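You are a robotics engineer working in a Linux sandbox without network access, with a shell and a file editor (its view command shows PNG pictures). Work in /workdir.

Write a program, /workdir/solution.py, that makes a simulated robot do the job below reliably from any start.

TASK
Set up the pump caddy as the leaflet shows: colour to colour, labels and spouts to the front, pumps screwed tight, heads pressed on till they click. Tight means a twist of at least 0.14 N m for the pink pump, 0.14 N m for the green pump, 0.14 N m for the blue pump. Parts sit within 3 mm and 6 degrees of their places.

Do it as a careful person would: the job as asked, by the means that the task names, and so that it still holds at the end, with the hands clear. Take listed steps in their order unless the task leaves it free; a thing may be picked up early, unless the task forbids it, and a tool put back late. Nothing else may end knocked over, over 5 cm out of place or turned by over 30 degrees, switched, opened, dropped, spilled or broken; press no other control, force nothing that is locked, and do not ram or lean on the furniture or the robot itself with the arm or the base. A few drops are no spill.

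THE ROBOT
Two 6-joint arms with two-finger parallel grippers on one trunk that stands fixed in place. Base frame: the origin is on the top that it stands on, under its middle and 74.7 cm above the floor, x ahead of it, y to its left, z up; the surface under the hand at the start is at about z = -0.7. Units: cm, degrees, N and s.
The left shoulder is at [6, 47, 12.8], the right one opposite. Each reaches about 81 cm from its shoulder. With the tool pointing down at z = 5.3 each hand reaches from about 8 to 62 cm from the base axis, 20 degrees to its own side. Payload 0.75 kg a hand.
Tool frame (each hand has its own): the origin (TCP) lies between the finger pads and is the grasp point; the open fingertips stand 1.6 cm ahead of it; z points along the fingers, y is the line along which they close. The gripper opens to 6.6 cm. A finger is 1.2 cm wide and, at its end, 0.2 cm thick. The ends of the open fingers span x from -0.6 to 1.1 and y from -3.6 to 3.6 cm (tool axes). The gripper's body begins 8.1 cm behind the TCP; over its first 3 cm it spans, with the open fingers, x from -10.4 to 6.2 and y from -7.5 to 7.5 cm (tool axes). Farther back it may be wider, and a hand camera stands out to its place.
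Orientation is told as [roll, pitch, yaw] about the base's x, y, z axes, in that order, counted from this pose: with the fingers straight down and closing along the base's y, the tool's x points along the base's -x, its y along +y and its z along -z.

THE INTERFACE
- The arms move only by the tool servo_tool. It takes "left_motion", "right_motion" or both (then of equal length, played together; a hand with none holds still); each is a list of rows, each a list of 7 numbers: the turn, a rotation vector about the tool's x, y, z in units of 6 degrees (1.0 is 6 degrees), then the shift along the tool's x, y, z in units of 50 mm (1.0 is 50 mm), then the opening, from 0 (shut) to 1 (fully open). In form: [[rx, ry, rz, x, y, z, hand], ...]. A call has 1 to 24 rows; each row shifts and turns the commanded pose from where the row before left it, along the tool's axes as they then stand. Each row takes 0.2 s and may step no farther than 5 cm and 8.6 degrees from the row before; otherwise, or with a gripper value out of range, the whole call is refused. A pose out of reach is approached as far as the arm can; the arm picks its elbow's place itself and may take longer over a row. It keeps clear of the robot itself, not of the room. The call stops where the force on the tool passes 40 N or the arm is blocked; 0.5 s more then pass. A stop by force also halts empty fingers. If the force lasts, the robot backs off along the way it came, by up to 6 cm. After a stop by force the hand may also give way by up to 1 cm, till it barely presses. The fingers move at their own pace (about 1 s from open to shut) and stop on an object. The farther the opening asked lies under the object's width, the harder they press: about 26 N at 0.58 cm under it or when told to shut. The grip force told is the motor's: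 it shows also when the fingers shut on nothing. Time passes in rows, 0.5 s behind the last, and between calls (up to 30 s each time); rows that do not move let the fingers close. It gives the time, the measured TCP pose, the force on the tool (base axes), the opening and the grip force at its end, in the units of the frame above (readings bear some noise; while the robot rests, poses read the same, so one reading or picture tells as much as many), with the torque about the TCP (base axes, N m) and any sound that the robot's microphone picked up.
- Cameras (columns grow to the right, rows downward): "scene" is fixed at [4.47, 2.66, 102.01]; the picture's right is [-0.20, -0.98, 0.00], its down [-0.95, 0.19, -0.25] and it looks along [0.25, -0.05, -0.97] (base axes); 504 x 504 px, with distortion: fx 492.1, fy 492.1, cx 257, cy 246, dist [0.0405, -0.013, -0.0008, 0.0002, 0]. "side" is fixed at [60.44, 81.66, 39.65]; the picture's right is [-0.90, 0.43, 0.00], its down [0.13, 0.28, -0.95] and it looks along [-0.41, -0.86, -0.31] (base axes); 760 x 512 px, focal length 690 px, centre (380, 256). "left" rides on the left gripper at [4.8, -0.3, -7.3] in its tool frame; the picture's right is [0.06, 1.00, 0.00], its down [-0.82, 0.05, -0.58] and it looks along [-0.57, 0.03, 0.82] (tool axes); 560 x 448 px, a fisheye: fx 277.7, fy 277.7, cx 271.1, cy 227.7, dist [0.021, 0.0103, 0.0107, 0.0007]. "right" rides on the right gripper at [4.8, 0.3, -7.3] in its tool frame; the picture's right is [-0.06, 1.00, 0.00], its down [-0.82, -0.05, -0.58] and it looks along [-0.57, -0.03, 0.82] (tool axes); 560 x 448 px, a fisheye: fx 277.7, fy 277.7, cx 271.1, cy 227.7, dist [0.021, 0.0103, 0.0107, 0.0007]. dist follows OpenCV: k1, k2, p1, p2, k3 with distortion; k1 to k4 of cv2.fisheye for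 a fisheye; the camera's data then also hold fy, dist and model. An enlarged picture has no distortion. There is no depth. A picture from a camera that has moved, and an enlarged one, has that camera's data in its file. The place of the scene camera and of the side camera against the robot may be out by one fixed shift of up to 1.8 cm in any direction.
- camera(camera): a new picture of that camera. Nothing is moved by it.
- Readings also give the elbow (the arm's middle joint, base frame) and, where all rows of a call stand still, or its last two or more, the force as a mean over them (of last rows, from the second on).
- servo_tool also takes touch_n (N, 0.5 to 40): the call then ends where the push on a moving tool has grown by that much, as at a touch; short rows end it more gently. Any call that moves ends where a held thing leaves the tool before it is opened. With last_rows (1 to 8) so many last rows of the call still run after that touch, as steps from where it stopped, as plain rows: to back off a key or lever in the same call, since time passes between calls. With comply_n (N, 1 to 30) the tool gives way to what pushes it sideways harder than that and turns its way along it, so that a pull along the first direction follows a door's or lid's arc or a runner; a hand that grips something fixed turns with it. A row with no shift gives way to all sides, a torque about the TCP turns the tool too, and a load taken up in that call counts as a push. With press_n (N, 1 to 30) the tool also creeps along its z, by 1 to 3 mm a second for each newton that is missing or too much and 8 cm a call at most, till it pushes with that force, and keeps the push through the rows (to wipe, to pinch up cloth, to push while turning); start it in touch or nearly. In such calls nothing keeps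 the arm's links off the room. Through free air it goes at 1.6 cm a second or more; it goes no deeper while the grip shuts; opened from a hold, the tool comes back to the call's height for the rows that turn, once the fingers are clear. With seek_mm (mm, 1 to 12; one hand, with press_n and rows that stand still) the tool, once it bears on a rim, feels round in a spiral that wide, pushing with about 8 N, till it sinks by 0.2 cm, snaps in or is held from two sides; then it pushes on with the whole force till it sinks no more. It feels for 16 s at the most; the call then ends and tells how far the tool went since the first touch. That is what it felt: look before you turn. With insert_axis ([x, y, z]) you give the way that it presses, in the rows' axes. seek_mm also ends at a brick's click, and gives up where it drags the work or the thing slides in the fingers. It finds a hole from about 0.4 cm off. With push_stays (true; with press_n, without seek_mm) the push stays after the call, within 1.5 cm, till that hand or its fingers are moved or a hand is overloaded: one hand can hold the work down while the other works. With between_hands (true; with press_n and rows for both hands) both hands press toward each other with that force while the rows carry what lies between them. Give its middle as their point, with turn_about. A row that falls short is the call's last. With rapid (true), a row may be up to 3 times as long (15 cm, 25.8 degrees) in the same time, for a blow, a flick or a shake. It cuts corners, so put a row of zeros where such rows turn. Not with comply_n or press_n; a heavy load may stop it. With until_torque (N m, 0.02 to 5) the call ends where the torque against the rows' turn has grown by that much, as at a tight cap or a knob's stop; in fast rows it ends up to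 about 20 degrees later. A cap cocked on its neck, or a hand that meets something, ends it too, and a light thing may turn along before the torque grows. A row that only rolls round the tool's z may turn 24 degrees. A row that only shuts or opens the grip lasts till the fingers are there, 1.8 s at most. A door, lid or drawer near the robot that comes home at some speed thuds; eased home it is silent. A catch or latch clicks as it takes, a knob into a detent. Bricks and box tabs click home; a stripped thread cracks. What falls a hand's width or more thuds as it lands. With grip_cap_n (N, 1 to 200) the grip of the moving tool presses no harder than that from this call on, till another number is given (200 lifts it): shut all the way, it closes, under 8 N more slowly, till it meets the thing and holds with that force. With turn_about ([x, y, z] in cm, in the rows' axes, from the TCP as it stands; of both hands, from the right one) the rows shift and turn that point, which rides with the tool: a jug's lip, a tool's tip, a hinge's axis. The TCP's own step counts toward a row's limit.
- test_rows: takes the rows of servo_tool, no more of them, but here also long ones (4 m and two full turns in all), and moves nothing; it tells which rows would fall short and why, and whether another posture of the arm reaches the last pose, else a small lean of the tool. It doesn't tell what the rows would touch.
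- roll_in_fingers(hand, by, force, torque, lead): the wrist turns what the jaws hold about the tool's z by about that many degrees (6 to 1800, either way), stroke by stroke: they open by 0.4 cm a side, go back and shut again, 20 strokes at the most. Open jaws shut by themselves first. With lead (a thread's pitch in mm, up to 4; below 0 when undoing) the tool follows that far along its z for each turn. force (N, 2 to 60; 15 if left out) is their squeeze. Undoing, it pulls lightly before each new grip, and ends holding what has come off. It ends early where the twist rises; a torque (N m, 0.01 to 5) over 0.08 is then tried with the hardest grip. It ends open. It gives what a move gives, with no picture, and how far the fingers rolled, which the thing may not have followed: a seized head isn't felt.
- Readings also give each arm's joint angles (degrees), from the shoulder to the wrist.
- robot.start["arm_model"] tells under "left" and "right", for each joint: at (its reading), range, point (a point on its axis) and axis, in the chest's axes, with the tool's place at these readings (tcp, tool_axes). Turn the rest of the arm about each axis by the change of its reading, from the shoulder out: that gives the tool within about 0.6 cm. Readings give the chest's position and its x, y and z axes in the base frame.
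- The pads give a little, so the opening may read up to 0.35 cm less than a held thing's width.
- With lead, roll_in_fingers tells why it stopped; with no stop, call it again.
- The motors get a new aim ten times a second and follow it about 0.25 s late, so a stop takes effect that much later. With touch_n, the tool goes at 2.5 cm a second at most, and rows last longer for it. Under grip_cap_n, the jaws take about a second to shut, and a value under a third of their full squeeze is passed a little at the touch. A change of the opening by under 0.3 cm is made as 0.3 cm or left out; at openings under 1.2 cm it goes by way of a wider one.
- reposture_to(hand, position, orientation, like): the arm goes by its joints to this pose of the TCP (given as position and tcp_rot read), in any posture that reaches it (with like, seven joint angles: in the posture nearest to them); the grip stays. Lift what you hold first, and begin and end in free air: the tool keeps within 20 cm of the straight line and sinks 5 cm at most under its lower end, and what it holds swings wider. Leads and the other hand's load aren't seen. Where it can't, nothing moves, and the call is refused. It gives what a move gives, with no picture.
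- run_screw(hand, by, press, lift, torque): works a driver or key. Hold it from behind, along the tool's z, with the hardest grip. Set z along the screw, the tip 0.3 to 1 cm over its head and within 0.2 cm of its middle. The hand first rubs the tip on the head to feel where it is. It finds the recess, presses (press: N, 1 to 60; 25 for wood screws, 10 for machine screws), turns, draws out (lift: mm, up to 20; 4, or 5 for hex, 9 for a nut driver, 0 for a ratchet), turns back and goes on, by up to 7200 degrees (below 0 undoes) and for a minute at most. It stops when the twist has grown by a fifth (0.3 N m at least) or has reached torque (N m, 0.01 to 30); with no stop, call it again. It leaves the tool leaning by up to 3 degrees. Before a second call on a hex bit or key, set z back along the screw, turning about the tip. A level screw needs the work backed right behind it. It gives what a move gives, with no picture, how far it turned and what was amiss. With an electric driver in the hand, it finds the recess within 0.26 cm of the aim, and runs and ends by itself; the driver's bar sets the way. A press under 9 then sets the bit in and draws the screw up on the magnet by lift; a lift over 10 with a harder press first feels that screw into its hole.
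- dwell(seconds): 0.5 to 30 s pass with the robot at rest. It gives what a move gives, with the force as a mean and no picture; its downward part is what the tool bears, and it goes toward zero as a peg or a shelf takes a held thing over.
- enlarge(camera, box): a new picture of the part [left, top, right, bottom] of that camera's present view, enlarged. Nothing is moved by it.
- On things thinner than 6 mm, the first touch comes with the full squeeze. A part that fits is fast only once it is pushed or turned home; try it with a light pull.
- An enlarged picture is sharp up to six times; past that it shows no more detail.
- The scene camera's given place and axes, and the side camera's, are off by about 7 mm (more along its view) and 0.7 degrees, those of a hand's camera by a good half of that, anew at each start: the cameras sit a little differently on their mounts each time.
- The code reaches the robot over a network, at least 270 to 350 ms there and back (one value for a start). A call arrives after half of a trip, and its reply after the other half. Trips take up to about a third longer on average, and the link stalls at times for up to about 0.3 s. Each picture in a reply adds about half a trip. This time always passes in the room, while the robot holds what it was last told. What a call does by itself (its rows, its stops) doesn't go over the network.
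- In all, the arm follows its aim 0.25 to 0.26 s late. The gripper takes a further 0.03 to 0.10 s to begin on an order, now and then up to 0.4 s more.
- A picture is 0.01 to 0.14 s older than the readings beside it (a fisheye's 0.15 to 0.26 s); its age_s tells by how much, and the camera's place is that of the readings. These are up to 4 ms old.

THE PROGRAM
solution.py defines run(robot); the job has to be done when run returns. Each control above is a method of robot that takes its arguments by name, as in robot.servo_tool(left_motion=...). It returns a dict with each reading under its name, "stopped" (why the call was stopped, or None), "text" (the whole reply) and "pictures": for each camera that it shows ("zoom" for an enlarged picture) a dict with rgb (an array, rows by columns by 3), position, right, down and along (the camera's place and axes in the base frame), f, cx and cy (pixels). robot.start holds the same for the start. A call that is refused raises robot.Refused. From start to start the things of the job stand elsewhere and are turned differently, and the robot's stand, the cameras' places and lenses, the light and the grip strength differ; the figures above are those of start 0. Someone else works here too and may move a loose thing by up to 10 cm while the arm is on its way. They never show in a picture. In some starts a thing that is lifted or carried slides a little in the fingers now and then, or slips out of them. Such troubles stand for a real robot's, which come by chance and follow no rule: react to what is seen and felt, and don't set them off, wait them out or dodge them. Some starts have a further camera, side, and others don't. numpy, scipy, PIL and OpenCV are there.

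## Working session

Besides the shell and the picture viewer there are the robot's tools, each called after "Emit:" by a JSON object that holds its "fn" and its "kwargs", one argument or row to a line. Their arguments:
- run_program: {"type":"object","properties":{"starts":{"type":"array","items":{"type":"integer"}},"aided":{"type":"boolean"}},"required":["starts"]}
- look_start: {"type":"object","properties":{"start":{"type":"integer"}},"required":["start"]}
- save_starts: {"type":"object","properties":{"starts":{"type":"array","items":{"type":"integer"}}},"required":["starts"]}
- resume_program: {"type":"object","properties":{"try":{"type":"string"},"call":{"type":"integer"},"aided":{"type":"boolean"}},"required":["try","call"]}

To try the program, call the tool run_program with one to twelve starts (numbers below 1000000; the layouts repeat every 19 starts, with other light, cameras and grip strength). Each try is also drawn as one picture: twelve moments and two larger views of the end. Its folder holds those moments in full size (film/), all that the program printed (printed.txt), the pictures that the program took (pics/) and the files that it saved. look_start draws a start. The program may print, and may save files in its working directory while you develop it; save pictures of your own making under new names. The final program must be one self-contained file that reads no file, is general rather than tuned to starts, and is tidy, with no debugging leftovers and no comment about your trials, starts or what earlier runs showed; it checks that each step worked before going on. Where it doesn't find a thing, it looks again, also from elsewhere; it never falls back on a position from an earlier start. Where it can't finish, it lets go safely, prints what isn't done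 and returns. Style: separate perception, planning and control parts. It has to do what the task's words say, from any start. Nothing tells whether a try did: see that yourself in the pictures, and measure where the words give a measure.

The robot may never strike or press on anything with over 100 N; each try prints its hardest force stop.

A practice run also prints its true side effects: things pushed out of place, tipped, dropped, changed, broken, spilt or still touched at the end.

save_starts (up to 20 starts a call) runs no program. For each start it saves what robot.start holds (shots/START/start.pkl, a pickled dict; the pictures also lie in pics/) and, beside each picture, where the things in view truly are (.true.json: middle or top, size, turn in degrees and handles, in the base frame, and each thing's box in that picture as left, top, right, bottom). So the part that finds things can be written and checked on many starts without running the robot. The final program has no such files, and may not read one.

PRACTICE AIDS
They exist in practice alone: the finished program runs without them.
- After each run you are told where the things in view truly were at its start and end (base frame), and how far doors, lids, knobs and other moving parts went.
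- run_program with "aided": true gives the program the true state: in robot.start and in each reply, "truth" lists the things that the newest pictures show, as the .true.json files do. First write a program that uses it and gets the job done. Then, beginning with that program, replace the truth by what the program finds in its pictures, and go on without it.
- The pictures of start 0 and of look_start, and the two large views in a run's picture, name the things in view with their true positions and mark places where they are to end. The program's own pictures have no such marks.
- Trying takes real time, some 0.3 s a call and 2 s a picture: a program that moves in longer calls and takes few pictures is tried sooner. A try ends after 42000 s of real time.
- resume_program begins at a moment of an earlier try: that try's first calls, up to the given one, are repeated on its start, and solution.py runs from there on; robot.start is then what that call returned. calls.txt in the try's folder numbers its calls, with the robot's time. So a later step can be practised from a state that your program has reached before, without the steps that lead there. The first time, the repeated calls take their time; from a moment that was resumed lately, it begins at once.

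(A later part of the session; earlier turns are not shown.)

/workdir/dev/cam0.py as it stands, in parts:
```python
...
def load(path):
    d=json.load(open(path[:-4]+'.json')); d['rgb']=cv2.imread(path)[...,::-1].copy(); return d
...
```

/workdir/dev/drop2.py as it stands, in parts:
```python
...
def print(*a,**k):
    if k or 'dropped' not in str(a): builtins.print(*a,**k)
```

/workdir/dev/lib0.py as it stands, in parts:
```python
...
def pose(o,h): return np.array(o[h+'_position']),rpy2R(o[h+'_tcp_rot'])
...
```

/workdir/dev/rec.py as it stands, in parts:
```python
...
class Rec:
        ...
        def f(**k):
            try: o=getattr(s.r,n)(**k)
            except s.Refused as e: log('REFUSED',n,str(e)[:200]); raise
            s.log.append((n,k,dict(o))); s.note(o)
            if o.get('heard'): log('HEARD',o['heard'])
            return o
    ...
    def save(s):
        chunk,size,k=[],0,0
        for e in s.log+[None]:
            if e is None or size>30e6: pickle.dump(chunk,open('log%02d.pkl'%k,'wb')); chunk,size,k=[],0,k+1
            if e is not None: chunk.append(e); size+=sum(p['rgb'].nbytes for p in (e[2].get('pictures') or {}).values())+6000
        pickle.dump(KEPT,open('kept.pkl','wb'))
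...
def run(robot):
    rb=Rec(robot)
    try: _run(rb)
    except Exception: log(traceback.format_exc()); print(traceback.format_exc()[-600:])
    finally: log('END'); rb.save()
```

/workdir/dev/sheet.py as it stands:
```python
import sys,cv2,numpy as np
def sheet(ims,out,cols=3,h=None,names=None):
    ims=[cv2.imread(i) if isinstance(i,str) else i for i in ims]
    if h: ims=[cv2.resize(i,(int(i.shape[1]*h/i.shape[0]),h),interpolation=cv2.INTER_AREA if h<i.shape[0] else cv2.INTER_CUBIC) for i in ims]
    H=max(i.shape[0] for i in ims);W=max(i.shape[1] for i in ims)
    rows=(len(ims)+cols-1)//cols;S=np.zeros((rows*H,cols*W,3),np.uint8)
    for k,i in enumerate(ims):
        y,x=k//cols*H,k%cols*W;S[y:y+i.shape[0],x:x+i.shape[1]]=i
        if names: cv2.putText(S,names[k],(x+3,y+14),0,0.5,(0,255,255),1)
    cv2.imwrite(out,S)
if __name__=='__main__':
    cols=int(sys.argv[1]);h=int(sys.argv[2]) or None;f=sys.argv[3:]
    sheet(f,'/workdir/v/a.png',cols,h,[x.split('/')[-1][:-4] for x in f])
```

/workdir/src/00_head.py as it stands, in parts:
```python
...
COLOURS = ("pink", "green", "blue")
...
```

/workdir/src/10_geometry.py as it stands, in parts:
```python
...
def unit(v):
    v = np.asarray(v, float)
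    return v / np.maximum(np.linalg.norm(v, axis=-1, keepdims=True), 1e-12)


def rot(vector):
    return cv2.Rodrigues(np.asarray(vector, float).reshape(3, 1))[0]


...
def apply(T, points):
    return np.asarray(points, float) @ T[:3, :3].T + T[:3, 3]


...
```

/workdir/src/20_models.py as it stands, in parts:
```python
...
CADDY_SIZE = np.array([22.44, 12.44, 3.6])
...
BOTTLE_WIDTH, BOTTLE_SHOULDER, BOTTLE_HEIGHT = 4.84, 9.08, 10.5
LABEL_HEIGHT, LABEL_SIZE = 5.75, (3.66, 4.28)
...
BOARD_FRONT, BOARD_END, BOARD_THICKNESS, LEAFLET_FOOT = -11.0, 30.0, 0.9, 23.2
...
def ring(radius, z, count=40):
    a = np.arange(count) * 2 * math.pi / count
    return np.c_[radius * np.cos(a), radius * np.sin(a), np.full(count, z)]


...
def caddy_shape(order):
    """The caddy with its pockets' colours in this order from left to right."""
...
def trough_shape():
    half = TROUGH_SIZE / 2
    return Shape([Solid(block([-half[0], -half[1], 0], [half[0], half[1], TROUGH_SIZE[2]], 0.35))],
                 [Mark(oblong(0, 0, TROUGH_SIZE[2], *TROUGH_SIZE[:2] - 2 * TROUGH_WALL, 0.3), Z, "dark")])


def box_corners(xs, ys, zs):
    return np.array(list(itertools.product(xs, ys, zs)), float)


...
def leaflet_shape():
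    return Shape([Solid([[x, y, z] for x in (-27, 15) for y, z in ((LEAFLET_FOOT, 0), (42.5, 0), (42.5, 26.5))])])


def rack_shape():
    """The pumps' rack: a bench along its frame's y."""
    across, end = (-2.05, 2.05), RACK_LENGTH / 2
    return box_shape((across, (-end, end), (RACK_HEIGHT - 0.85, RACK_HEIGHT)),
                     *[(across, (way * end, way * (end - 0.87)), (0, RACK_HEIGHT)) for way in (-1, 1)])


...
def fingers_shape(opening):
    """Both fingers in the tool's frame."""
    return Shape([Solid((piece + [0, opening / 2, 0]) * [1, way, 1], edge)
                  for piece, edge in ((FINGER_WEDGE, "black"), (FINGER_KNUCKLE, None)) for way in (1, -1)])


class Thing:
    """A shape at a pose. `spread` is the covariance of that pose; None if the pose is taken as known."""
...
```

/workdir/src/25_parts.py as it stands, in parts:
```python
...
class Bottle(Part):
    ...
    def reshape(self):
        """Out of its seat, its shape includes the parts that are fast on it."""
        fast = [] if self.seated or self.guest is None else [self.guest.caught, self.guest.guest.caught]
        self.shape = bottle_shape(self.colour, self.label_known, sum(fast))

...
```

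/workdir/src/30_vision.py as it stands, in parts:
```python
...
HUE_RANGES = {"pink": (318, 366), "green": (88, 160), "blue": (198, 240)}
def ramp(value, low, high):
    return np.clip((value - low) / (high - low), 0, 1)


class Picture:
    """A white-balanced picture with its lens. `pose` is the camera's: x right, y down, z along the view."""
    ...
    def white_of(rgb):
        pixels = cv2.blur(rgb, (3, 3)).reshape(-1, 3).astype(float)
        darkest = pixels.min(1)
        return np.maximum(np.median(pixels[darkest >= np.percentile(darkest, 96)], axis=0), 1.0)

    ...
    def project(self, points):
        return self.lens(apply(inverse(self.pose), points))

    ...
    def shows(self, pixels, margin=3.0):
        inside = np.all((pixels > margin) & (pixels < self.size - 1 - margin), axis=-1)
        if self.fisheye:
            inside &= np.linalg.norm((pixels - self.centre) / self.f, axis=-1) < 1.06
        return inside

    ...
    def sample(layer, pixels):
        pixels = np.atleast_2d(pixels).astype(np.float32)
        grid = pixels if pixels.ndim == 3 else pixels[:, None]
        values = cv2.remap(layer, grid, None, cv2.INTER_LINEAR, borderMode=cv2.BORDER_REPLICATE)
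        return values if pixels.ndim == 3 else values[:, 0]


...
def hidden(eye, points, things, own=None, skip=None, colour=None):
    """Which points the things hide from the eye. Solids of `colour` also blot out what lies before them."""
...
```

```bash
cd /workdir && cat dev/dv.py && sed -n 1,225p src/20_models*
```

```text
import glob,pickle,sys,json,time
for _p in sorted(glob.glob('/workdir/src/*.py')): exec(compile(open(_p).read(),_p,'exec'))
from sheet import sheet
np.set_printoptions(precision=2,suppress=True,linewidth=190,floatmode='fixed',sign=' ')
def rpy2R(rpy): return Rotation.from_euler('xyz',rpy,degrees=True).as_matrix()@FINGERS_DOWN
def read_pose(o,h): return pose(rpy2R(o[h+'_tcp_rot']),o[h+'_position'])
def bgr(p): return np.ascontiguousarray((np.clip(p.rgb*0.9,0,1)*255).astype(np.uint8)[...,::-1])
def draw(p,fit=None,things=(),k=2):
    im=cv2.resize(bgr(p),None,fx=k,fy=k,interpolation=cv2.INTER_CUBIC)
    def dot(u,c): cv2.circle(im,(int((u[0]+.5)*k*16-8),int((u[1]+.5)*k*16-8)),18,c,-1,cv2.LINE_AA,4)
    if fit:
        for thing,points,normals,targets,sure,trust in fit.matches:
            px=p.project(apply(thing.pose,points)); m=fit.misses(thing,points,normals,targets)
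            for u,mm,s in zip(px,m,sure): dot(u,(0,255,0) if abs(mm)<1.3 and s>.25 else (0,0,255) if s>.25 else (255,0,255))
    for t in things:
        eye=apply(inverse(t.pose),p.pose[:3,3])
        for line in [s.outline(eye) for s in t.shape.solids]+[m.points for m in t.shape.marks]:
            line=np.vstack([np.linspace(a,b,6) for a,b in zip(line,np.roll(line,-1,0))])
            px=np.clip(p.project(apply(t.pose,line)),-3000,3000); cv2.polylines(im,[((px+.5)*k*16-8).astype(np.int32)],True,(0,255,255),1,cv2.LINE_AA,4)
    return im
def truth_pose(c,yaw,h): return level_pose(c[0],c[1],c[2]-h,yaw*DEG)
def fmt(tw): return str(tw/np.r_[1,1,1,DEG,DEG,DEG])
VERBOSE=[False]
def log(*a):
    if VERBOSE[0]: print(*a)
def keep_picture(*a): pass


# ======================================================================================
# Models
# ======================================================================================
# The caddy as it first stands gives the world's frame: the origin lies under its middle on
# the work board, x runs along the row of pockets to the right, y to the back and z up.
# Each part has its origin on its own axis, z up, and its front (label, spout) towards -y.

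CADDY_SIZE = np.array([22.44, 12.44, 3.6])
POCKET_PITCH, POCKET_Y, POCKET_WIDTH, POCKET_FLOOR = 7.2, 2.65, 5.04, 0.8
STRIP_Y, STRIP_SIZE = -0.66, (4.4, 0.845)
SLOT_Y, SLOT_SIZE, SLOT_FLOOR = -3.43, (16.23, 4.02), 2.6
TROUGH_SIZE, TROUGH_WALL = np.array([16.0, 3.8, 2.0]), 0.15
BOTTLE_WIDTH, BOTTLE_SHOULDER, BOTTLE_HEIGHT = 4.84, 9.08, 10.5
LABEL_HEIGHT, LABEL_SIZE = 5.75, (3.66, 4.28)
COLLAR_RADIUS, COLLAR_HEIGHT, STEM_TOP, TUBE_LENGTH = 1.585, 1.8, 3.39, 7.8
HEAD_RADIUS, HEAD_HEIGHT, SPOUT_REACH = 1.25, 2.3, 4.22
COLLAR_SEAT, HEAD_SEAT = 9.25, 2.3  # heights of a collar on its bottle and of a head on its collar
RACK_LENGTH, RACK_HEIGHT = 20.5, 8.45
BOARD_FRONT, BOARD_END, BOARD_THICKNESS, LEAFLET_FOOT = -11.0, 30.0, 0.9, 23.2
FULL_OPENING, FINGERTIP = 6.6, 1.6

_AROUND = np.arange(16) * math.pi / 8
SUPPORT_DIRECTIONS = np.vstack(
    [np.c_[np.cos(_AROUND) * math.cos(e), np.sin(_AROUND) * math.cos(e), np.full(16, math.sin(e))]
     for e in (-math.pi / 4, 0, math.pi / 4)] + [Z, -Z])


class Solid:
    """A convex piece of a shape. `edge` tells how its outline looks; None if it only hides things."""

    way = 1

    def __init__(self, vertices, edge=None, weight=1.0):
        self.vertices, self.edge, self.weight = np.asarray(vertices, float), edge, weight
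        self.middle = self.vertices.mean(0)
        self.radius = np.linalg.norm(self.vertices - self.middle, axis=1).max()
        few = len(self.vertices) <= 24
        self.normals = np.unique(ConvexHull(self.vertices).equations[:, :3].round(6), axis=0) if few \
            else SUPPORT_DIRECTIONS
        self.offsets = (self.vertices @ self.normals.T).max(0)

    def crossing(self, eye, rays, margin):
        """Where lines from the eye enter and leave the solid grown by margin, in lengths of their rays."""
        rate = rays @ self.normals.T
        with np.errstate(divide="ignore", invalid="ignore"):
            t = (self.offsets + margin - self.normals @ eye) / np.where(rate == 0, 1e-12, rate)
        return np.where(rate < 0, t, -np.inf).max(1), np.where(rate >= 0, t, np.inf).min(1)

    def skin(self, spacing):
        """Points all over the surface, about `spacing` apart."""
        points = [self.vertices]
        for a, b, c in self.vertices[ConvexHull(self.vertices).simplices]:
            n = math.ceil(2 * max(np.linalg.norm(b - a), np.linalg.norm(c - a), np.linalg.norm(c - b)) / spacing)
            i, j = np.nonzero(np.add.outer(np.arange(n + 1), np.arange(n + 1)) <= n)
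            points.append(a + np.outer(i / n, b - a) + np.outer(j / n, c - a))
        points = np.vstack(points)
        return points[np.unique(np.round(points / spacing), axis=0, return_index=True)[1]]

    def outline(self, eye):
        """The closed line on the solid that the eye sees as its outline."""
        along = unit(self.middle - eye)
        right = unit(np.cross(along, X if abs(along[0]) < 0.9 else Y))
        rays = self.vertices - eye
        flat = np.c_[rays @ right, rays @ np.cross(along, right)] / np.maximum(rays @ along, 1e-3)[:, None]
        return self.vertices[cv2.convexHull(flat.astype(np.float32), returnPoints=False)[:, 0]]


class Mark:
    """A closed flat line on a shape's surface that shows as an edge. With `way` -1 the look is that of its outside."""

    def __init__(self, points, normal, edge, weight=1.0, way=1):
        self.points, self.normal = np.asarray(points, float), np.asarray(normal, float)
        self.edge, self.weight, self.way = edge, weight, way
        self.middle = self.points.mean(0)


class Shape:
    def __init__(self, solids, marks=()):
        self.solids, self.marks = list(solids), list(marks)
        self.vertices = np.vstack([s.vertices for s in self.solids])

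    def skin(self):
        return np.vstack([s.skin(0.9) for s in self.solids])


def ring(radius, z, count=40):
    a = np.arange(count) * 2 * math.pi / count
    return np.c_[radius * np.cos(a), radius * np.sin(a), np.full(count, z)]


def lathe(*profile):
    return np.vstack([ring(radius, z) for radius, z in profile])


def oblong(x, y, z, width, depth, radius=0.0):
    a = np.linspace(0, math.pi / 2, 6 if radius else 1)
    return np.vstack([
        np.c_[x + sx * (width / 2 - radius) + radius * np.cos(a + k * math.pi / 2),
              y + sy * (depth / 2 - radius) + radius * np.sin(a + k * math.pi / 2), np.full(len(a), z)]
        for k, (sx, sy) in enumerate(((1, 1), (-1, 1), (-1, -1), (1, -1)))])


def block(low, high, corner=0.0, top=0.0, foot=0.0):
    """A box with rounded upright corners and rounded top and foot edges."""
    (x, y), (width, depth) = (np.add(low, high) / 2)[:2], np.subtract(high, low)[:2]
    layers = []
    for z, radius, way in ((low[2], foot, 1), (high[2], top, -1)):
        for a in np.linspace(0, math.pi / 2, 5 if radius else 1):
            inset = radius * (1 - math.cos(a))
            layers.append(oblong(x, y, z + way * radius * (1 - math.sin(a)), width - 2 * inset, depth - 2 * inset,
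                                 max(corner - inset, 0.01) if corner else 0.0))
    return np.vstack(layers)


def upright_oblong(x, y, z, width, height):
    return np.array([[x + sx * width / 2, y, z + sz * height / 2] for sx, sz in ((1, 1), (-1, 1), (-1, -1), (1, -1))])


def caddy_shape(order):
    """The caddy with its pockets' colours in this order from left to right."""
    half, top = CADDY_SIZE / 2, CADDY_SIZE[2]
    marks = [Mark(oblong(0, SLOT_Y, top, *SLOT_SIZE, 0.44), Z, "dark")]
    for colour, x in zip(order, (-POCKET_PITCH, 0, POCKET_PITCH)):
        marks += [Mark(oblong(x, STRIP_Y, top + 0.03, *STRIP_SIZE), Z, colour),
                  Mark(oblong(x, POCKET_Y, top, POCKET_WIDTH, POCKET_WIDTH, 0.44), Z, "dark")]
    body = block([-half[0], 0.04 - half[1], 0], [half[0], 0.04 + half[1], top], 0.45, 0.31, 0.2)
    return Shape([Solid(body, "light", 0.3)], marks)


@functools.lru_cache(maxsize=None)
def bottle_shape(colour, labelled=False, topped=0):
    """`topped` is 1 with its pump on, 2 with the head too."""
    half = BOTTLE_WIDTH / 2
    toppings = [(pump_shape(colour), COLLAR_SEAT), (head_shape(colour), COLLAR_SEAT + HEAD_SEAT)][:topped]
    label = Mark(upright_oblong(0, -half - 0.02, LABEL_HEIGHT, *LABEL_SIZE), -Y, colour, way=-1)
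    return Shape([Solid(block([-half, -half, 0], [half, half, BOTTLE_SHOULDER], 0.6, 0.55, 0.5), colour),
                  Solid(lathe((1.16, BOTTLE_SHOULDER), (1.16, 10.2), (1.1, BOTTLE_HEIGHT)), colour),
                  *[Solid(solid.vertices + Z * z, solid.edge)
                    for shape, z in toppings for solid in shape.solids if solid.middle[2] > 0]],
                 ([] if topped else [Mark(ring(0.875, BOTTLE_HEIGHT), Z, "dark")]) + ([label] if labelled else []))


def pump_shape(colour):
    """The origin lies on the collar's lower rim."""
    collar = lathe((COLLAR_RADIUS, 0), (COLLAR_RADIUS, COLLAR_HEIGHT - 0.2), (COLLAR_RADIUS - 0.2, COLLAR_HEIGHT))
    return Shape([Solid(collar, colour),
                  Solid(lathe((0.4, COLLAR_HEIGHT), (0.4, STEM_TOP - 0.1), (0.3, STEM_TOP)), "any"),
                  Solid(lathe((0.25, 0), (0.25, -TUBE_LENGTH)), "any"),
                  Solid(lathe((0.6, 0), (0.6, -1.6), (0.25, -2.2)))])


def head_shape(colour):
    disc = lathe((0.94, 1.04), (HEAD_RADIUS, 1.6), (HEAD_RADIUS, 2.07), (1.05, HEAD_HEIGHT))
    return Shape([Solid(disc, colour), Solid(lathe((0.94, 0), (0.94, 1.04)), colour),
                  Solid(block([-0.42, -SPOUT_REACH, 1.33], [0.42, 0, 2.15], 0.27, 0.27, 0.27), colour)])


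def trough_shape():
    half = TROUGH_SIZE / 2
    return Shape([Solid(block([-half[0], -half[1], 0], [half[0], half[1], TROUGH_SIZE[2]], 0.35))],
                 [Mark(oblong(0, 0, TROUGH_SIZE[2], *TROUGH_SIZE[:2] - 2 * TROUGH_WALL, 0.3), Z, "dark")])


def box_corners(xs, ys, zs):
    return np.array(list(itertools.product(xs, ys, zs)), float)


def box_shape(*boxes):
    return Shape([Solid(box_corners(*box)) for box in boxes])


def leaflet_shape():
    return Shape([Solid([[x, y, z] for x in (-27, 15) for y, z in ((LEAFLET_FOOT, 0), (42.5, 0), (42.5, 26.5))])])


def rack_shape():
    """The pumps' rack: a bench along its frame's y."""
    across, end = (-2.05, 2.05), RACK_LENGTH / 2
    return box_shape((across, (-end, end), (RACK_HEIGHT - 0.85, RACK_HEIGHT)),
                     *[(across, (way * end, way * (end - 0.87)), (0, RACK_HEIGHT)) for way in (-1, 1)])


WORK_TOP = box_shape(((-90, 90), (-60, 60), (-9, -BOARD_THICKNESS)), ((-90, BOARD_END), (BOARD_FRONT, 43), (-9, 0)))
NEXT_STATION = box_shape(((-85, -37), (14.5, 45), (0, 8.5)), ((-85, -54), (8, 45), (0, 12)),  # its two devices
                         ((-85, -34), (26, 45), (0, 27)), ((-85, -37), (BOARD_FRONT, 15), (0, 1.5)))  # leaflet, tubes
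ROBOT_STANDS = box_shape(((-6.5, 6.5), (-6.5, 6.5), (-2, 6)), ((-4, 4), (-4, 4), (0, 90)),
                         *[box for y in (-47, 47) for box in (((-20, 20), (y - 13, y + 13), (-2, 2)),
                                                              ((-12, 13), (y - 7, y + 7), (0, 16)))])

# The hand's body in the tool's frame: the fingers' rail, the two cameras and the wrist.
HAND_BODY = box_shape(((-3, 3), (-7.5, 7.5), (-11.1, -7.5)), ((-10.4, -3), (-2.6, 2.6), (-15, -8.6)),
                      ((3, 6.2), (-1.5, 1.5), (-10, -7.0)), ((-3, 3), (-3.5, 3.5), (-22, -11.1)))

# One finger in the tool's frame, with its pad at y = 0: a wedge on a wider knuckle.
FINGER_WEDGE = np.vstack([box_corners((-0.154, 0.752), (0.012, 0.256), (FINGERTIP,)),
                          box_corners((-1.689, 1.666), (0.411, 2.271), (-3.0,))])
FINGER_KNUCKLE = np.vstack([box_corners((-1.75, 1.65), (0.42, 2.3), (-3.0,)),
                            box_corners((-2.5, 2.4), (0.6, 3.6), (-4.8, -7.5))])


@functools.lru_cache(maxsize=None)
def fingers_shape(opening):
    """Both fingers in the tool's frame."""
    return Shape([Solid((piece + [0, opening / 2, 0]) * [1, way, 1], edge)
                  for piece, edge in ((FINGER_WEDGE, "black"), (FINGER_KNUCKLE, None)) for way in (1, -1)])


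class Thing:
    """A shape at a pose. `spread` is the covariance of that pose; None if the pose is taken as known."""

    colour = None

    def __init__(self, name, shape, place, spread=None, seen=True):
        self.name, self.shape, self.pose, self.spread = name, shape, place, spread
        self.seen = seen  # False: it hides other things, but its own edges are not used

    def at(self, place=None, spread=None, seen=True):
        return Thing(self.name, self.shape, self.pose if place is None else place, spread, seen)

    def turn_told_by(self, points):
        """Whether these points of its outline show how it is turned about its own axis."""
        return True
```

```bash
cd /workdir && cp -r src bak/src_040 && cd dev && cat > t70.py <<'EOF'
# dataset of caddy colours and bottle side samples from the dev logs
from dv import *
import os
def things_of(e,order=('pink','green','blue')):
    out=[]
    for n,T,seen in e['things']:
        w=n.split()
        if n=='caddy': s=CS
        elif n=='trough': s=TS
        elif n=='rack': s=RS
        elif n=='fingers': s=None
        elif n=='leaflet': continue
        else: s=SH[n]
        out.append((n,s,T))
    return out
CS,TS,RS=caddy_shape(('pink','green','blue')),trough_shape(),rack_shape()
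SH={f'{c} {k}':f(c) for c in COLOURS for k,f in (('bottle',bottle_shape),('pump',pump_shape),('head',head_shape))}
patch=np.array([[x,-BOTTLE_WIDTH/2,LABEL_HEIGHT+z] for x in np.linspace(-1.2,1.2,5) for z in np.linspace(-1.4,1.4,6)])
if __name__=='__main__':
  D={}
  for d in sorted(glob.glob('/workdir/runs/*/kept.pkl')):
    d=os.path.dirname(d); run=os.path.basename(d)
    if int(run[:3])<17: continue
    try:
        L=sum((pickle.load(open(f,'rb')) for f in sorted(glob.glob(d+'/log*.pkl'))),[]); K=pickle.load(open(d+'/kept.pkl','rb'))
    except Exception as e: print(run,e); continue
    cal={'left':[],'right':[]}; sides=[]; seen=set()
    for e in K:
        if e['call']>=len(L) or not L[e['call']][2].get('pictures'): continue
        name,data=list(L[e['call']][2]['pictures'].items())[0]
        if name not in cal: continue
        n0=e['things'][0][0]
        width=next((L[k][2][name+'_width'] for k in range(e['call'],-1,-1) if name+'_width' in L[k][2]))
        if n0=='caddy' and len(cal[name])<4 and (name,e['call']) not in seen:
            seen.add((name,e['call']))
            cal[name].append(dict(data=data,pose=e['pose'],white=e['white'],things=e['things'],width=width,call=e['call']))
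    D[run]=cal
    print(run,end=' ',flush=True)
  pickle.dump(D,open('/workdir/v/ds.pkl','wb'))
EOF
time python3 t70.py | tail -c 300; ls -la ../v/ds.pkl; free -g
```

```text
 035_start213 035_start397 035_start413 035_start441 036_start413 036_start441 036_start443 036_start444 036_start445 036_start446 038_start451 038_start452 038_start458 038_start459 038_start460 038_start461 038_start462 038_start463 038_start464 038_start465 038_start466 038_start467 040_start479 -rw-r--r-- 1 agent agent 751841119 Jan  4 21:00 ../v/ds.pkl
               total        used        free      shared  buff/cache   available
Mem:               3           0           1           0           2           3
Swap:              0           0           0
real	0m9.629s
user	0m4.040s
sys	0m4.566s
```

```bash
cd /workdir/dev && cat > t71.py <<'EOF'
from t70 import *
D=pickle.load(open('/workdir/v/ds.pkl','rb'))
h=CADDY_SIZE/2
top=np.vstack([box_corners((-10.4,10.4),np.arange(-5,5.5,1),(3.6,)),box_corners((-3.6,3.6),np.arange(0.5,5.5,1),(3.6,)),box_corners((-9.3,9.3),np.arange(-5,-1.5,1),(3.6,))])
front=box_corners(np.arange(-10,10.5,1),(-h[1],),(0.8,))
board=box_corners(np.arange(-28,29,2),np.arange(BOARD_FRONT+2,LEAFLET_FOOT,2),(0,))
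done=set()
for run,cal in D.items():
    st=run.split('start')[1]
    if st in done or not cal['left']: continue
    done.add(st)
    for side,es in cal.items():
        if not es: continue
        out=[]
        for e in es[:3]:
            p=Picture(e['data'],np.ones(3)); p.pose=e['pose']
            th=[Thing(n,s or fingers_shape(round(e['width'],1)),T) for n,s,T in things_of(e)]
            px=p.project(top[~hidden(p.pose[:3,3],top+Z*.2,th)]); px=px[p.shows(px)]
            c=np.median(p.sample(p.rgb,px),0) if len(px) else np.zeros(3)
            out.append(c.round().astype(int))
        w=es[-1]['white']
        c=out[0]
        r=(c/w); r=r/r[1]
        print(st.rjust(4),side[0],w.astype(int),*out,r, '*' if w.max()>250 else '')
EOF
python3 t71.py > /tmp/o.txt; wc -l /tmp/o.txt; grep -c '\*' /tmp/o.txt; grep '\*' /tmp/o.txt | tail -40; echo; grep -v '\*' /tmp/o.txt | tail -20
```

```text
224 /tmp/o.txt
47
 195 l [ 254  254  223] [ 130  115  139] [ 250  228  182] [ 235  212  168] [ 1.13  1.00  1.38] *
 195 r [ 254  254  223] [ 172  158  134] [ 147  114   76] [ 89  49  47] [ 1.09  1.00  0.97] *
 207 l [ 255  255  250] [ 185  161  140] [ 177  152  128] [ 171  154  124] [ 1.15  1.00  0.89] *
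 192 l [ 252  255  249] [  53   80  107] [  67   88  115] [ 187  189  164] [ 0.67  1.00  1.37] *
 200 r [ 254  255  254] [ 176  177  131] [  48   77  110] [  85   96  126] [ 1.00  1.00  0.74] *
 203 r [ 253  248  206] [ 87  91  90] [ 0  0  0] [ 144  124   76] [ 0.94  1.00  1.19] *
 205 l [ 255  237  220] [ 82  67  60] [ 107   91   72] [ 205  177  156] [ 1.14  1.00  0.96] *
 205 r [ 255  237  220] [ 0  0  0] [ 0  0  0] [ 227  176  131] [ nan  nan  nan] *
 206 l [ 252  250  228] [ 194  168  155] [ 154   82  100] [ 137  118  102] [ 1.15  1.00  1.01] *
 215 l [ 254  253  208] [ 242  202  145] [ 194  171  118] [ 135  123   94] [ 1.19  1.00  0.87] *
 215 r [ 253  237  218] [ 82  63  50] [ 159  126   93] [ 151  118   87] [ 1.22  1.00  0.86] *
 217 l [ 254  248  224] [  88  105  114] [ 159  156  136] [ 122  129  109] [ 0.82  1.00  1.20] *
 217 r [ 254  248  224] [ 185  143  118] [ 141  137  120] [ 204  188  153] [ 1.26  1.00  0.91] *
 226 r [ 238  252  240] [ 187  176  161] [ 134  132  110] [ 222  206  182] [ 1.12  1.00  0.96] *
 227 r [ 255  244  217] [ 152  144  110] [ 174  160  140] [ 204  194  157] [ 1.01  1.00  0.86] *
 392 l [ 253  241  221] [ 175  155  114] [ 148  122   97] [ 102   54   48] [ 1.08  1.00  0.80] *
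 392 r [ 253  241  221] [ 195  175  151] [ 162  145  131] [  75   86  111] [ 1.06  1.00  0.94] *
 393 l [ 254  245  216] [ 118  108   86] [ 186  164  122] [ 0  0  0] [ 1.05  1.00  0.90] *
 393 r [ 254  245  216] [ 106   93   99] [ 123  120  109] [ 185  162  130] [ 1.10  1.00  1.21] *
 394 l [ 253  234  211] [ 165  131   93] [ 54  72  35] [ 160  138  106] [ 1.16  1.00  0.79] *
 395 l [ 254  253  230] [ 154  145  116] [  98  100   67] [ 31  57  27] [ 1.06  1.00  0.88] *
 397 l [ 254  234  219] [ 144  125  123] [ 0  0  0] [ 180  149  134] [ 1.06  1.00  1.05] *
 397 r [ 254  234  219] [ 166  142  111] [ 175  147  116] [ 184  160  124] [ 1.08  1.00  0.84] *
 409 l [ 242  253  243] [ 205  208  180] [ 157  171  162] [ 212  223  203] [ 1.03  1.00  0.90] *
 409 r [ 251  254  238] [ 140  127  123] [ 233  201  177] [ 162  146  142] [ 1.12  1.00  1.03] *
 411 l [ 254  254  254] [ 152   99   84] [ 196  167  147] [ 210  178  158] [ 1.54  1.00  0.85] *
 412 l [ 255  254  253] [ 233  206  174] [ 182  172  138] [ 176  164  121] [ 1.13  1.00  0.85] *
 417 r [ 251  210  178] [ 127  114   95] [ 130  118   95] [ 101   91   74] [ 0.93  1.00  0.98] *
 418 l [ 255  254  249] [ 44  83  46] [ 227  212  187] [ 234  215  186] [ 0.53  1.00  0.57] *
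 418 r [ 255  254  249] [ 182  168  139] [ 207  191  156] [ 254  250  223] [ 1.08  1.00  0.84] *
 427 l [ 255  252  219] [ 193  167  135] [ 116   98   69] [ 0  0  0] [ 1.14  1.00  0.93] *
 431 l [ 254  243  209] [ 141  119   88] [ 107  115   77] [ 173  142  102] [ 1.13  1.00  0.86] *
 436 r [ 254  247  229] [ 0  0  0] [ 0  0  0] [ 252  220  160] [ nan  nan  nan] *
 439 l [ 255  237  237] [ 193  184  148] [ 59  94  57] [ 185  176  148] [ 0.97  1.00  0.80] *
 446 l [ 252  232  202] [ 119  102  102] [ 31  25  22] [ 188  163  143] [ 1.07  1.00  1.15] *
 446 r [ 252  232  202] [ 157  138  112] [ 134  128  107] [  95  115  121] [ 1.05  1.00  0.93] *
 459 l [ 255  254  210] [ 109  105  102] [ 76  59  35] [ 243  213  154] [ 1.03  1.00  1.17] *
 460 r [ 255  255  253] [ 238  198  182] [ 254  217  196] [ 254  217  190] [ 1.20  1.00  0.93] *
 479 l [ 254  254  254] [ 254  253  251] [ 254  225  213] [ 255  253  245] [ 1.00  1.00  0.99] *
 479 r [ 252  243  218] [ 247  238  214] [ 212  195  171] [ 210  200  179] [ 1.00  1.00  1.00] *

 452 l [ 226  213  209] [ 164  155  123] [ 77  97  62] [ 57  94  50] [ 1.00  1.00  0.81] 
 452 r [ 226  213  209] [ 132  109   73] [ 180  163  144] [  77  113   75] [ 1.14  1.00  0.68] 
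 458 l [ 235  242  228] [ 91  88  95] [  60   72  105] [ 143  127  116] [ 1.06  1.00  1.15] 
 458 r [ 235  242  228] [ 154  166  145] [ 207  195  170] [ 198  172  128] [ 0.96  1.00  0.93] 
 459 r [ 220  217  192] [ 24  20  14] [ 44  39  31] [ 138  116   80] [ 1.18  1.00  0.79] 
 460 l [ 244  226  214] [ 197  172  155] [ 218  191  153] [ 59  86  50] [ 1.06  1.00  0.95] 
 461 l [ 203  197  194] [  59   90  106] [ 34  51  74] [ 125  112   95] [ 0.64  1.00  1.20] 
 461 r [ 203  197  194] [ 154  163  109] [ 140  150  127] [ 132  139  115] [ 0.92  1.00  0.68] 
 462 l [ 221  212  189] [ 122   94  100] [ 142  121  105] [ 30  42  23] [ 1.25  1.00  1.19] 
 462 r [ 211  194  166] [ 158  138  116] [ 87  64  46] [ 150  128  100] [ 1.05  1.00  0.98] 
 463 l [ 240  232  228] [ 38  60  83] [ 42  64  81] [ 148  136  103] [ 0.61  1.00  1.41] 
 463 r [ 193  186  173] [ 95  81  58] [ 178  162  114] [ 143  125  138] [ 1.13  1.00  0.77] 
 464 l [ 203  192  169] [ 106   93   78] [ 64  79  92] [ 146  114   88] [ 1.08  1.00  0.95] 
 464 r [ 203  192  169] [ 145  126   98] [ 137  119   93] [ 151  136  106] [ 1.09  1.00  0.88] 
 465 l [ 213  215  198] [  81  101   68] [ 109   66   72] [ 145  130  101] [ 0.81  1.00  0.73] 
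 465 r [ 211  210  182] [ 92  90  92] [ 60  65  72] [ 0  0  0] [ 1.02  1.00  1.18] 
 466 l [ 237  221  190] [ 171  146  133] [ 54  47  33] [ 144  113   72] [ 1.09  1.00  1.06] 
 466 r [ 237  221  190] [ 239  202  176] [ 133  101   68] [ 36  32  24] [ 1.10  1.00  1.01] 
 467 l [ 204  195  177] [ 102   68   38] [ 136  125  103] [ 139  128  100] [ 1.43  1.00  0.62] 
 467 r [ 202  194  167] [ 96  87  76] [ 134  123  108] [ 174  162  136] [ 1.06  1.00  1.01] /workdir/dev/t71.py:23: RuntimeWarning: invalid value encountered in divide
  r=(c/w); r=r/r[1]
```

```bash
cd /workdir && ls -la runs/038_start452 runs/038_start467 runs/040_start479| head -60; ls runs/*/log00.pkl | wc -l
```

```text
runs/038_start452:
total 76196
drwxr-xr-x   2 agent agent     4096 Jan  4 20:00 .
drwxr-xr-x 217 agent agent    12288 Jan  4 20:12 ..
-rw-r--r--   1 agent agent    12312 Jan  1  1970 calls.txt
-rw-r--r--   1 agent agent  1060231 Jan  1  1970 film.png
-rw-r--r--   1 agent agent  1267873 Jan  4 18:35 kept.pkl
-rw-r--r--   1 agent agent    55855 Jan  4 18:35 log.txt
-rw-r--r--   1 agent agent 29658892 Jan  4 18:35 log01.pkl
-rw-r--r--   1 agent agent 29070968 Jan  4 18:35 log02.pkl
-rw-r--r--   1 agent agent 16720314 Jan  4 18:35 log03.pkl
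-rw-r--r--   1 agent agent       89 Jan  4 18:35 printed.txt
-rw-r--r--   1 agent agent   139298 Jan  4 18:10 solution.py

runs/038_start467:
total 87104
drwxr-xr-x   2 agent agent     4096 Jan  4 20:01 .
drwxr-xr-x 217 agent agent    12288 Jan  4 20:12 ..
-rw-r--r--   1 agent agent    13256 Jan  1  1970 calls.txt
-rw-r--r--   1 agent agent  1284641 Jan  1  1970 film.png
-rw-r--r--   1 agent agent  1548026 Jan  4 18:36 kept.pkl
-rw-r--r--   1 agent agent    60999 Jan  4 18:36 log.txt
-rw-r--r--   1 agent agent 29648574 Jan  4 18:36 log01.pkl
-rw-r--r--   1 agent agent 29789871 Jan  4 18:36 log02.pkl
-rw-r--r--   1 agent agent 26676973 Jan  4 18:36 log03.pkl
-rw-r--r--   1 agent agent      272 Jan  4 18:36 printed.txt
-rw-r--r--   1 agent agent   139298 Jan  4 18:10 solution.py

runs/040_start479:
total 130120
drwxr-xr-x   4 agent agent     4096 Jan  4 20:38 .
drwxr-xr-x 217 agent agent    12288 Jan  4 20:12 ..
-rw-r--r--   1 agent agent    15817 Jan  1  1970 calls.txt
drwxr-xr-x   2 agent agent     4096 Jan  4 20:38 film
-rw-r--r--   1 agent agent  1299167 Jan  1  1970 film.png
-rw-r--r--   1 agent agent  1688506 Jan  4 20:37 kept.pkl
-rw-r--r--   1 agent agent    70339 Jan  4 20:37 log.txt
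-rw-r--r--   1 agent agent 30080286 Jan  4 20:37 log00.pkl
-rw-r--r--   1 agent agent 29642102 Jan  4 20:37 log01.pkl
-rw-r--r--   1 agent agent 29804099 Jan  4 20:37 log02.pkl
-rw-r--r--   1 agent agent 29754559 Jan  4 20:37 log03.pkl
-rw-r--r--   1 agent agent 10673056 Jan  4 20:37 log04.pkl
drwxr-xr-x   2 agent agent    12288 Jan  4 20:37 pics
-rw-r--r--   1 agent agent       89 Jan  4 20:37 printed.txt
-rw-r--r--   1 agent agent   139414 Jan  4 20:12 solution.py
30
```

```bash
cd /workdir/dev && sed -i 's/size>30e6/size>20e6/' rec.py && rm ../v/ds.pkl && cat > t70.py <<'EOF'
# dataset of caddy colours and bottle side samples from the dev logs
from dv import *
import os
CS,TS,RS=caddy_shape(('pink','green','blue')),trough_shape(),rack_shape()
SH={f'{c} {k}':f(c) for c in COLOURS for k,f in (('bottle',bottle_shape),('pump',pump_shape),('head',head_shape))}
SH.update(caddy=CS,trough=TS,rack=RS,leaflet=leaflet_shape())
def things_of(e,width): return [Thing(n,SH[n] if n!='fingers' else fingers_shape(round(width,1)),T) for n,T,seen in e['things']]
def pairs(d):
    """(camera, data, width, [kept entries]) for each hand picture of a run"""
    K=pickle.load(open(d+'/kept.pkl','rb')); by=collections.defaultdict(list)
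    for e in K: by[tuple(e['told'][:3,3].round(4))].append(e)
    width={'left':6.6,'right':6.6}
    for f in sorted(glob.glob(d+'/log*.pkl')):
        for n,k,o in pickle.load(open(f,'rb')):
            for s in width: width[s]=o.get(s+'_width',width[s])
            if n!='camera': continue
            for name,data in (o.get('pictures') or {}).items():
                if name in width:
                    es=by.get(tuple(np.array(data['position'],float).round(4)))
                    if es and len({e['call'] for e in es})==1: yield name,data,width[name],es
patch=np.array([[x,-BOTTLE_WIDTH/2,LABEL_HEIGHT+z] for x in np.linspace(-1.2,1.2,5) for z in np.linspace(-1.4,1.4,6)])
h=CADDY_SIZE/2
top=np.vstack([box_corners((-10.4,10.4),np.arange(-5,5.5,1),(3.6,)),box_corners((-3.6,3.6),np.arange(0.5,5.5,1),(3.6,)),box_corners((-9.3,9.3),np.arange(-5,-1.5,1),(3.6,))])
front=box_corners(np.arange(-10,10.5,1),(-h[1],),(0.9,))
board=box_corners(np.arange(-28,29,2),np.arange(BOARD_FRONT+2,LEAFLET_FOOT,2),(0,))
if __name__=='__main__':
  C=[];S=[]
  for d in sorted(glob.glob('/workdir/runs/*/kept.pkl')):
    d=os.path.dirname(d); run=os.path.basename(d)
    if int(run[:3])<22: continue
    for name,data,width,es in pairs(d):
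        p=None; got=set()
        for e in es[::-1]:
            n0=e['things'][0][0]; m=e['marks']
            if n0 in got or not len(m): continue
            got.add(n0); sup=((abs(m[:,2])<1.3)&(m[:,3]>.25)).mean()
            if not(n0=='caddy' or 'bottle' in n0) or sup<0.45: continue
            if p is None: p=Picture(data,np.ones(3))
            p.pose=e['pose']; eye=p.pose[:3,3]; th=things_of(e,width)
            def get(pts,things):
                px=p.project(pts); ok=p.shows(px)
                if ok.any(): ok[ok]=~hidden(eye,pts[ok],things)
                return p.sample(p.rgb,px[ok]) if ok.any() else np.zeros((0,3))
            if n0=='caddy':
                if e['call']<70: C.append(dict(run=run,cam=name,call=e['call'],white=e['white'],own=Picture.white_of(data['rgb']),top=get(top,th[1:]),front=get(front,th[1:]) if eye[1]<-9 else np.zeros((0,3)),board=get(board,th)))
            else:
                T=e['things'][0][1]
                for k in range(4):
                    side=T@pose(rot(Z*k*math.pi/2)); pts=apply(side,patch); fac=unit(eye-pts)@-side[:3,1]
                    rgb=get(pts[fac>.3],th[1:]) if (fac>.3).any() else []
                    if len(rgb)<8: continue
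                    sh=get(apply(T,ring(1.65,BOTTLE_SHOULDER,16)),th)
                    rim=get(apply(side,np.vstack([box_corners(np.linspace(-1.4,1.4,5),(-BOTTLE_WIDTH/2,),(8.25,3.2,2.2,1.2))])),th[1:])
                    S.append(dict(run=run,cam=name,call=e['call'],white=e['white'],colour=n0.split()[0],T=T,k=k,facing=fac.mean(),normal=-side[:3,1],rgb=rgb,shoulder=sh,rim=rim,sup=sup))
  pickle.dump((C,S),open('/workdir/v/ds.pkl','wb')); print(len(C),len(S))
EOF
time python3 t70.py
```

```text
21 3068
real	0m57.146s
user	0m54.176s
sys	0m5.299s
```

```bash
cd /workdir/dev && sed -i "s/if e\['call'\]<70: C.append/if 1: C.append/" t70.py && python3 t70.py && cat > t72.py <<'EOF'
from dv import *
C,S=pickle.load(open('/workdir/v/ds.pkl','rb'))
def hsv(rgb): return cv2.cvtColor(np.asarray(rgb,np.float32).reshape(1,-1,3),cv2.COLOR_RGB2HSV)[0]
def mask(rgb,colour):
    hue,s,v=hsv(rgb).T; low,high=HUE_RANGES[colour]
    off=abs((hue-(low+high)/2+180)%360-180)-(high-low)/2
    return ramp(off,6,-2)*ramp(s,.14,.26)*ramp(s*v,.03,.06)
def seated(s):
    x=dict(pink=-7.2,green=0,blue=7.2)[s['colour']]
    return np.linalg.norm(s['T'][:3,3]-[x,2.65,.8])<.5
Q=(0,1,5,25,50,75,95,99,100)
if __name__=='__main__':
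  for c in COLOURS:
    for lab in (1,0):
        X_=[s for s in S if s['colour']==c and seated(s) and (s['normal'][1]<-.9)==lab and not(s['run']=='040_start479' and c=='green')]
        H=np.array([hsv(np.median(s['rgb']/s['white'],0))[0] for s in X_]); M=np.array([mask(s['rgb']/s['white'],c).mean() for s in X_])
        if c=='pink': H[:,0]=(H[:,0]+180)%360-180
        print(c,'label' if lab else 'plain',len(X_)); print('  hue',np.percentile(H[:,0],Q)); print('  sat',np.percentile(H[:,1],Q)); print('  val',np.percentile(H[:,2],Q)); print('  mask',np.percentile(M,Q))
  for s in S:
    if s['run']=='040_start479' and s['call']<240: print(s['cam'],s['call'],s['colour'],s['k'],'%.2f'%s['facing'],hsv(np.median(s['rgb']/s['white'],0))[0],'%.2f'%mask(s['rgb']/s['white'],s['colour']).mean(),hsv(np.median(s['rim']/s['white'],0))[0] if len(s['rim']) else '')
EOF
python3 t72.py
```

```text
10366 3068
pink label 138
  hue [-69.99 -50.02 -22.56   9.68  20.62  32.65  51.66  74.21  76.82]
  sat [ 0.02  0.02  0.03  0.05  0.07  0.09  0.19  0.28  0.28]
  val [ 0.46  0.47  0.51  0.60  0.66  0.73  0.82  0.88  0.88]
  mask [ 0.00  0.00  0.00  0.00  0.00  0.00  0.00  0.03  0.04]
pink plain 44
  hue [-20.60 -18.82 -16.18 -13.92 -11.43  -7.03  -0.06   6.12   8.25]
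  sat [ 0.23  0.24  0.28  0.36  0.39  0.42  0.46  0.46  0.47]
  val [ 0.31  0.32  0.33  0.35  0.54  0.66  0.75  0.78  0.78]
  mask [ 0.39  0.50  0.69  0.97  1.00  1.00  1.00  1.00  1.00]
green label 159
  hue [   0.53    6.73   16.73   32.67   42.28   54.45  124.10  304.34  314.51]
  sat [ 0.01  0.01  0.01  0.04  0.07  0.09  0.15  0.21  0.28]
  val [ 0.42  0.44  0.47  0.52  0.59  0.66  0.77  0.82  0.85]
  mask [ 0.00  0.00  0.00  0.00  0.00  0.00  0.00  0.00  0.00]
green plain 85
  hue [  91.30   92.30   97.96  111.91  116.02  121.33  126.84  138.88  141.53]
  sat [ 0.17  0.18  0.20  0.28  0.31  0.34  0.38  0.39  0.40]
  val [ 0.19  0.23  0.25  0.42  0.48  0.51  0.55  0.60  0.60]
  mask [ 0.37  0.39  0.48  0.87  0.95  0.98  1.00  1.00  1.00]
blue label 176
  hue [   2.13    6.29   17.78   39.01  181.24  226.70  323.70  344.83  354.77]
  sat [ 0.00  0.00  0.01  0.02  0.03  0.05  0.11  0.21  0.23]
  val [ 0.44  0.46  0.49  0.59  0.65  0.72  0.80  0.85  0.88]
  mask [ 0.00  0.00  0.00  0.00  0.00  0.00  0.00  0.00  0.00]
blue plain 220
  hue [ 203.88  204.73  209.67  213.65  216.38  218.92  224.10  235.46  254.98]
  sat [ 0.13  0.14  0.26  0.33  0.44  0.51  0.57  0.59  0.60]
  val [ 0.22  0.26  0.28  0.31  0.35  0.47  0.58  0.63  0.64]
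  mask [ 0.31  0.35  0.63  0.80  1.00  1.00  1.00  1.00  1.00]
left 91 blue 0 0.62 [ 218.39    0.38    0.50] 0.99 [ 227.18    0.25    0.41]
left 91 blue 3 0.49 [ 218.09    0.47    0.67] 1.00 [ 222.68    0.29    0.58]
left 95 blue 1 0.38 [ 225.55    0.27    0.44] 0.79 [ 234.11    0.21    0.41]
left 95 blue 2 0.53 [ 16.38   0.34   0.69] 0.00 [ 228.20    0.22    0.37]
left 129 green 1 0.52 [ 78.40   0.43   0.46] 0.02 [ 74.64   0.40   0.45]
left 129 green 2 0.57 [ 85.29   0.48   0.39] 0.39 [ 74.84   0.45   0.37]
left 132 green 3 0.35 [ 77.78   0.44   0.60] 0.03 [ 51.46   0.36   0.69]
left 134 green 3 0.36 [ 77.85   0.44   0.59] 0.01 [ 50.75   0.37   0.69]
left 138 green 3 0.40 [ 78.43   0.44   0.57] 0.00 [ 55.41   0.36   0.66]
left 142 green 3 0.40 [ 83.75   0.40   0.52] 0.26 [ 53.20   0.28   0.67]
left 144 green 3 0.40 [ 81.92   0.39   0.53] 0.24 [ 53.46   0.27   0.66]
left 156 green 3 0.34 [ 79.18   0.34   0.53] 0.13 [ 73.34   0.32   0.48]
left 160 pink 0 0.53 [ 351.99    0.53    0.80] 1.00 [ 357.31    0.50    0.73]
left 160 pink 1 0.56 [ 354.26    0.54    0.69] 1.00 [ 356.56    0.53    0.59]
left 163 pink 2 0.45 [ 355.36    0.55    0.67] 1.00 [ 2.50  0.54  0.61]
left 163 pink 3 0.47 [ 14.48   0.27   0.89] 0.00 [ 1.76  0.49  0.81]
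left 192 blue 3 0.33 [ 254.98    0.14    0.32] 0.33 [ 251.18    0.18    0.39]
left 192 green 0 0.64 [ 85.28   0.43   0.36] 0.48 [ 82.63   0.44   0.34]
left 192 pink 0 0.63 [ 15.30   0.27   0.79] 0.02 [ 351.04    0.53    0.44]
right 198 green 0 0.54 [ 110.05    0.47    0.48] 1.00 [ 107.26    0.45    0.42]
left 206 blue 0 0.52 [ 12.32   0.21   0.88] 0.00 [ 216.76    0.40    0.57]
left 206 blue 3 0.52 [ 217.35    0.34    0.32] 0.83 [ 222.02    0.30    0.38]
left 206 pink 0 0.68 [ 15.56   0.28   0.77] 0.01 [ 352.73    0.51    0.43]
left 208 green 3 0.31 [ 49.68   0.33   0.32] 0.00 [ 44.01   0.31   0.38]
left 210 green 3 0.45 [ 67.13   0.32   0.32] 0.00 [ 85.42   0.43   0.42]
left 212 green 1 0.45 [ 90.03   0.42   0.48] 0.88 [ 77.70   0.40   0.43]
left 214 green 0 0.34 [ 42.13   0.29   0.37] 0.00 [ 59.00   0.30   0.37]
left 216 green 0 0.35 [ 41.63   0.29   0.38] 0.00 [ 62.16   0.32   0.39]
left 220 green 0 0.41 [ 59.46   0.31   0.28] 0.00 [ 63.18   0.31   0.33]
left 224 green 0 0.41 [ 86.48   0.43   0.56] 0.53 [ 80.55   0.34   0.61]
left 226 green 0 0.41 [ 86.77   0.43   0.55] 0.67 [ 82.50   0.35   0.60]
left 235 green 0 0.35 [ 92.38   0.41   0.53] 0.88 [ 85.26   0.41   0.51]
left 238 blue 3 0.34 [ 252.22    0.14    0.33] 0.34 [ 246.10    0.18    0.41]
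left 238 green 0 0.65 [ 86.68   0.44   0.37] 0.50 [ 83.84   0.46   0.35]
left 238 pink 0 0.64 [ 15.24   0.28   0.81] 0.01 [ 352.22    0.53    0.45]
```

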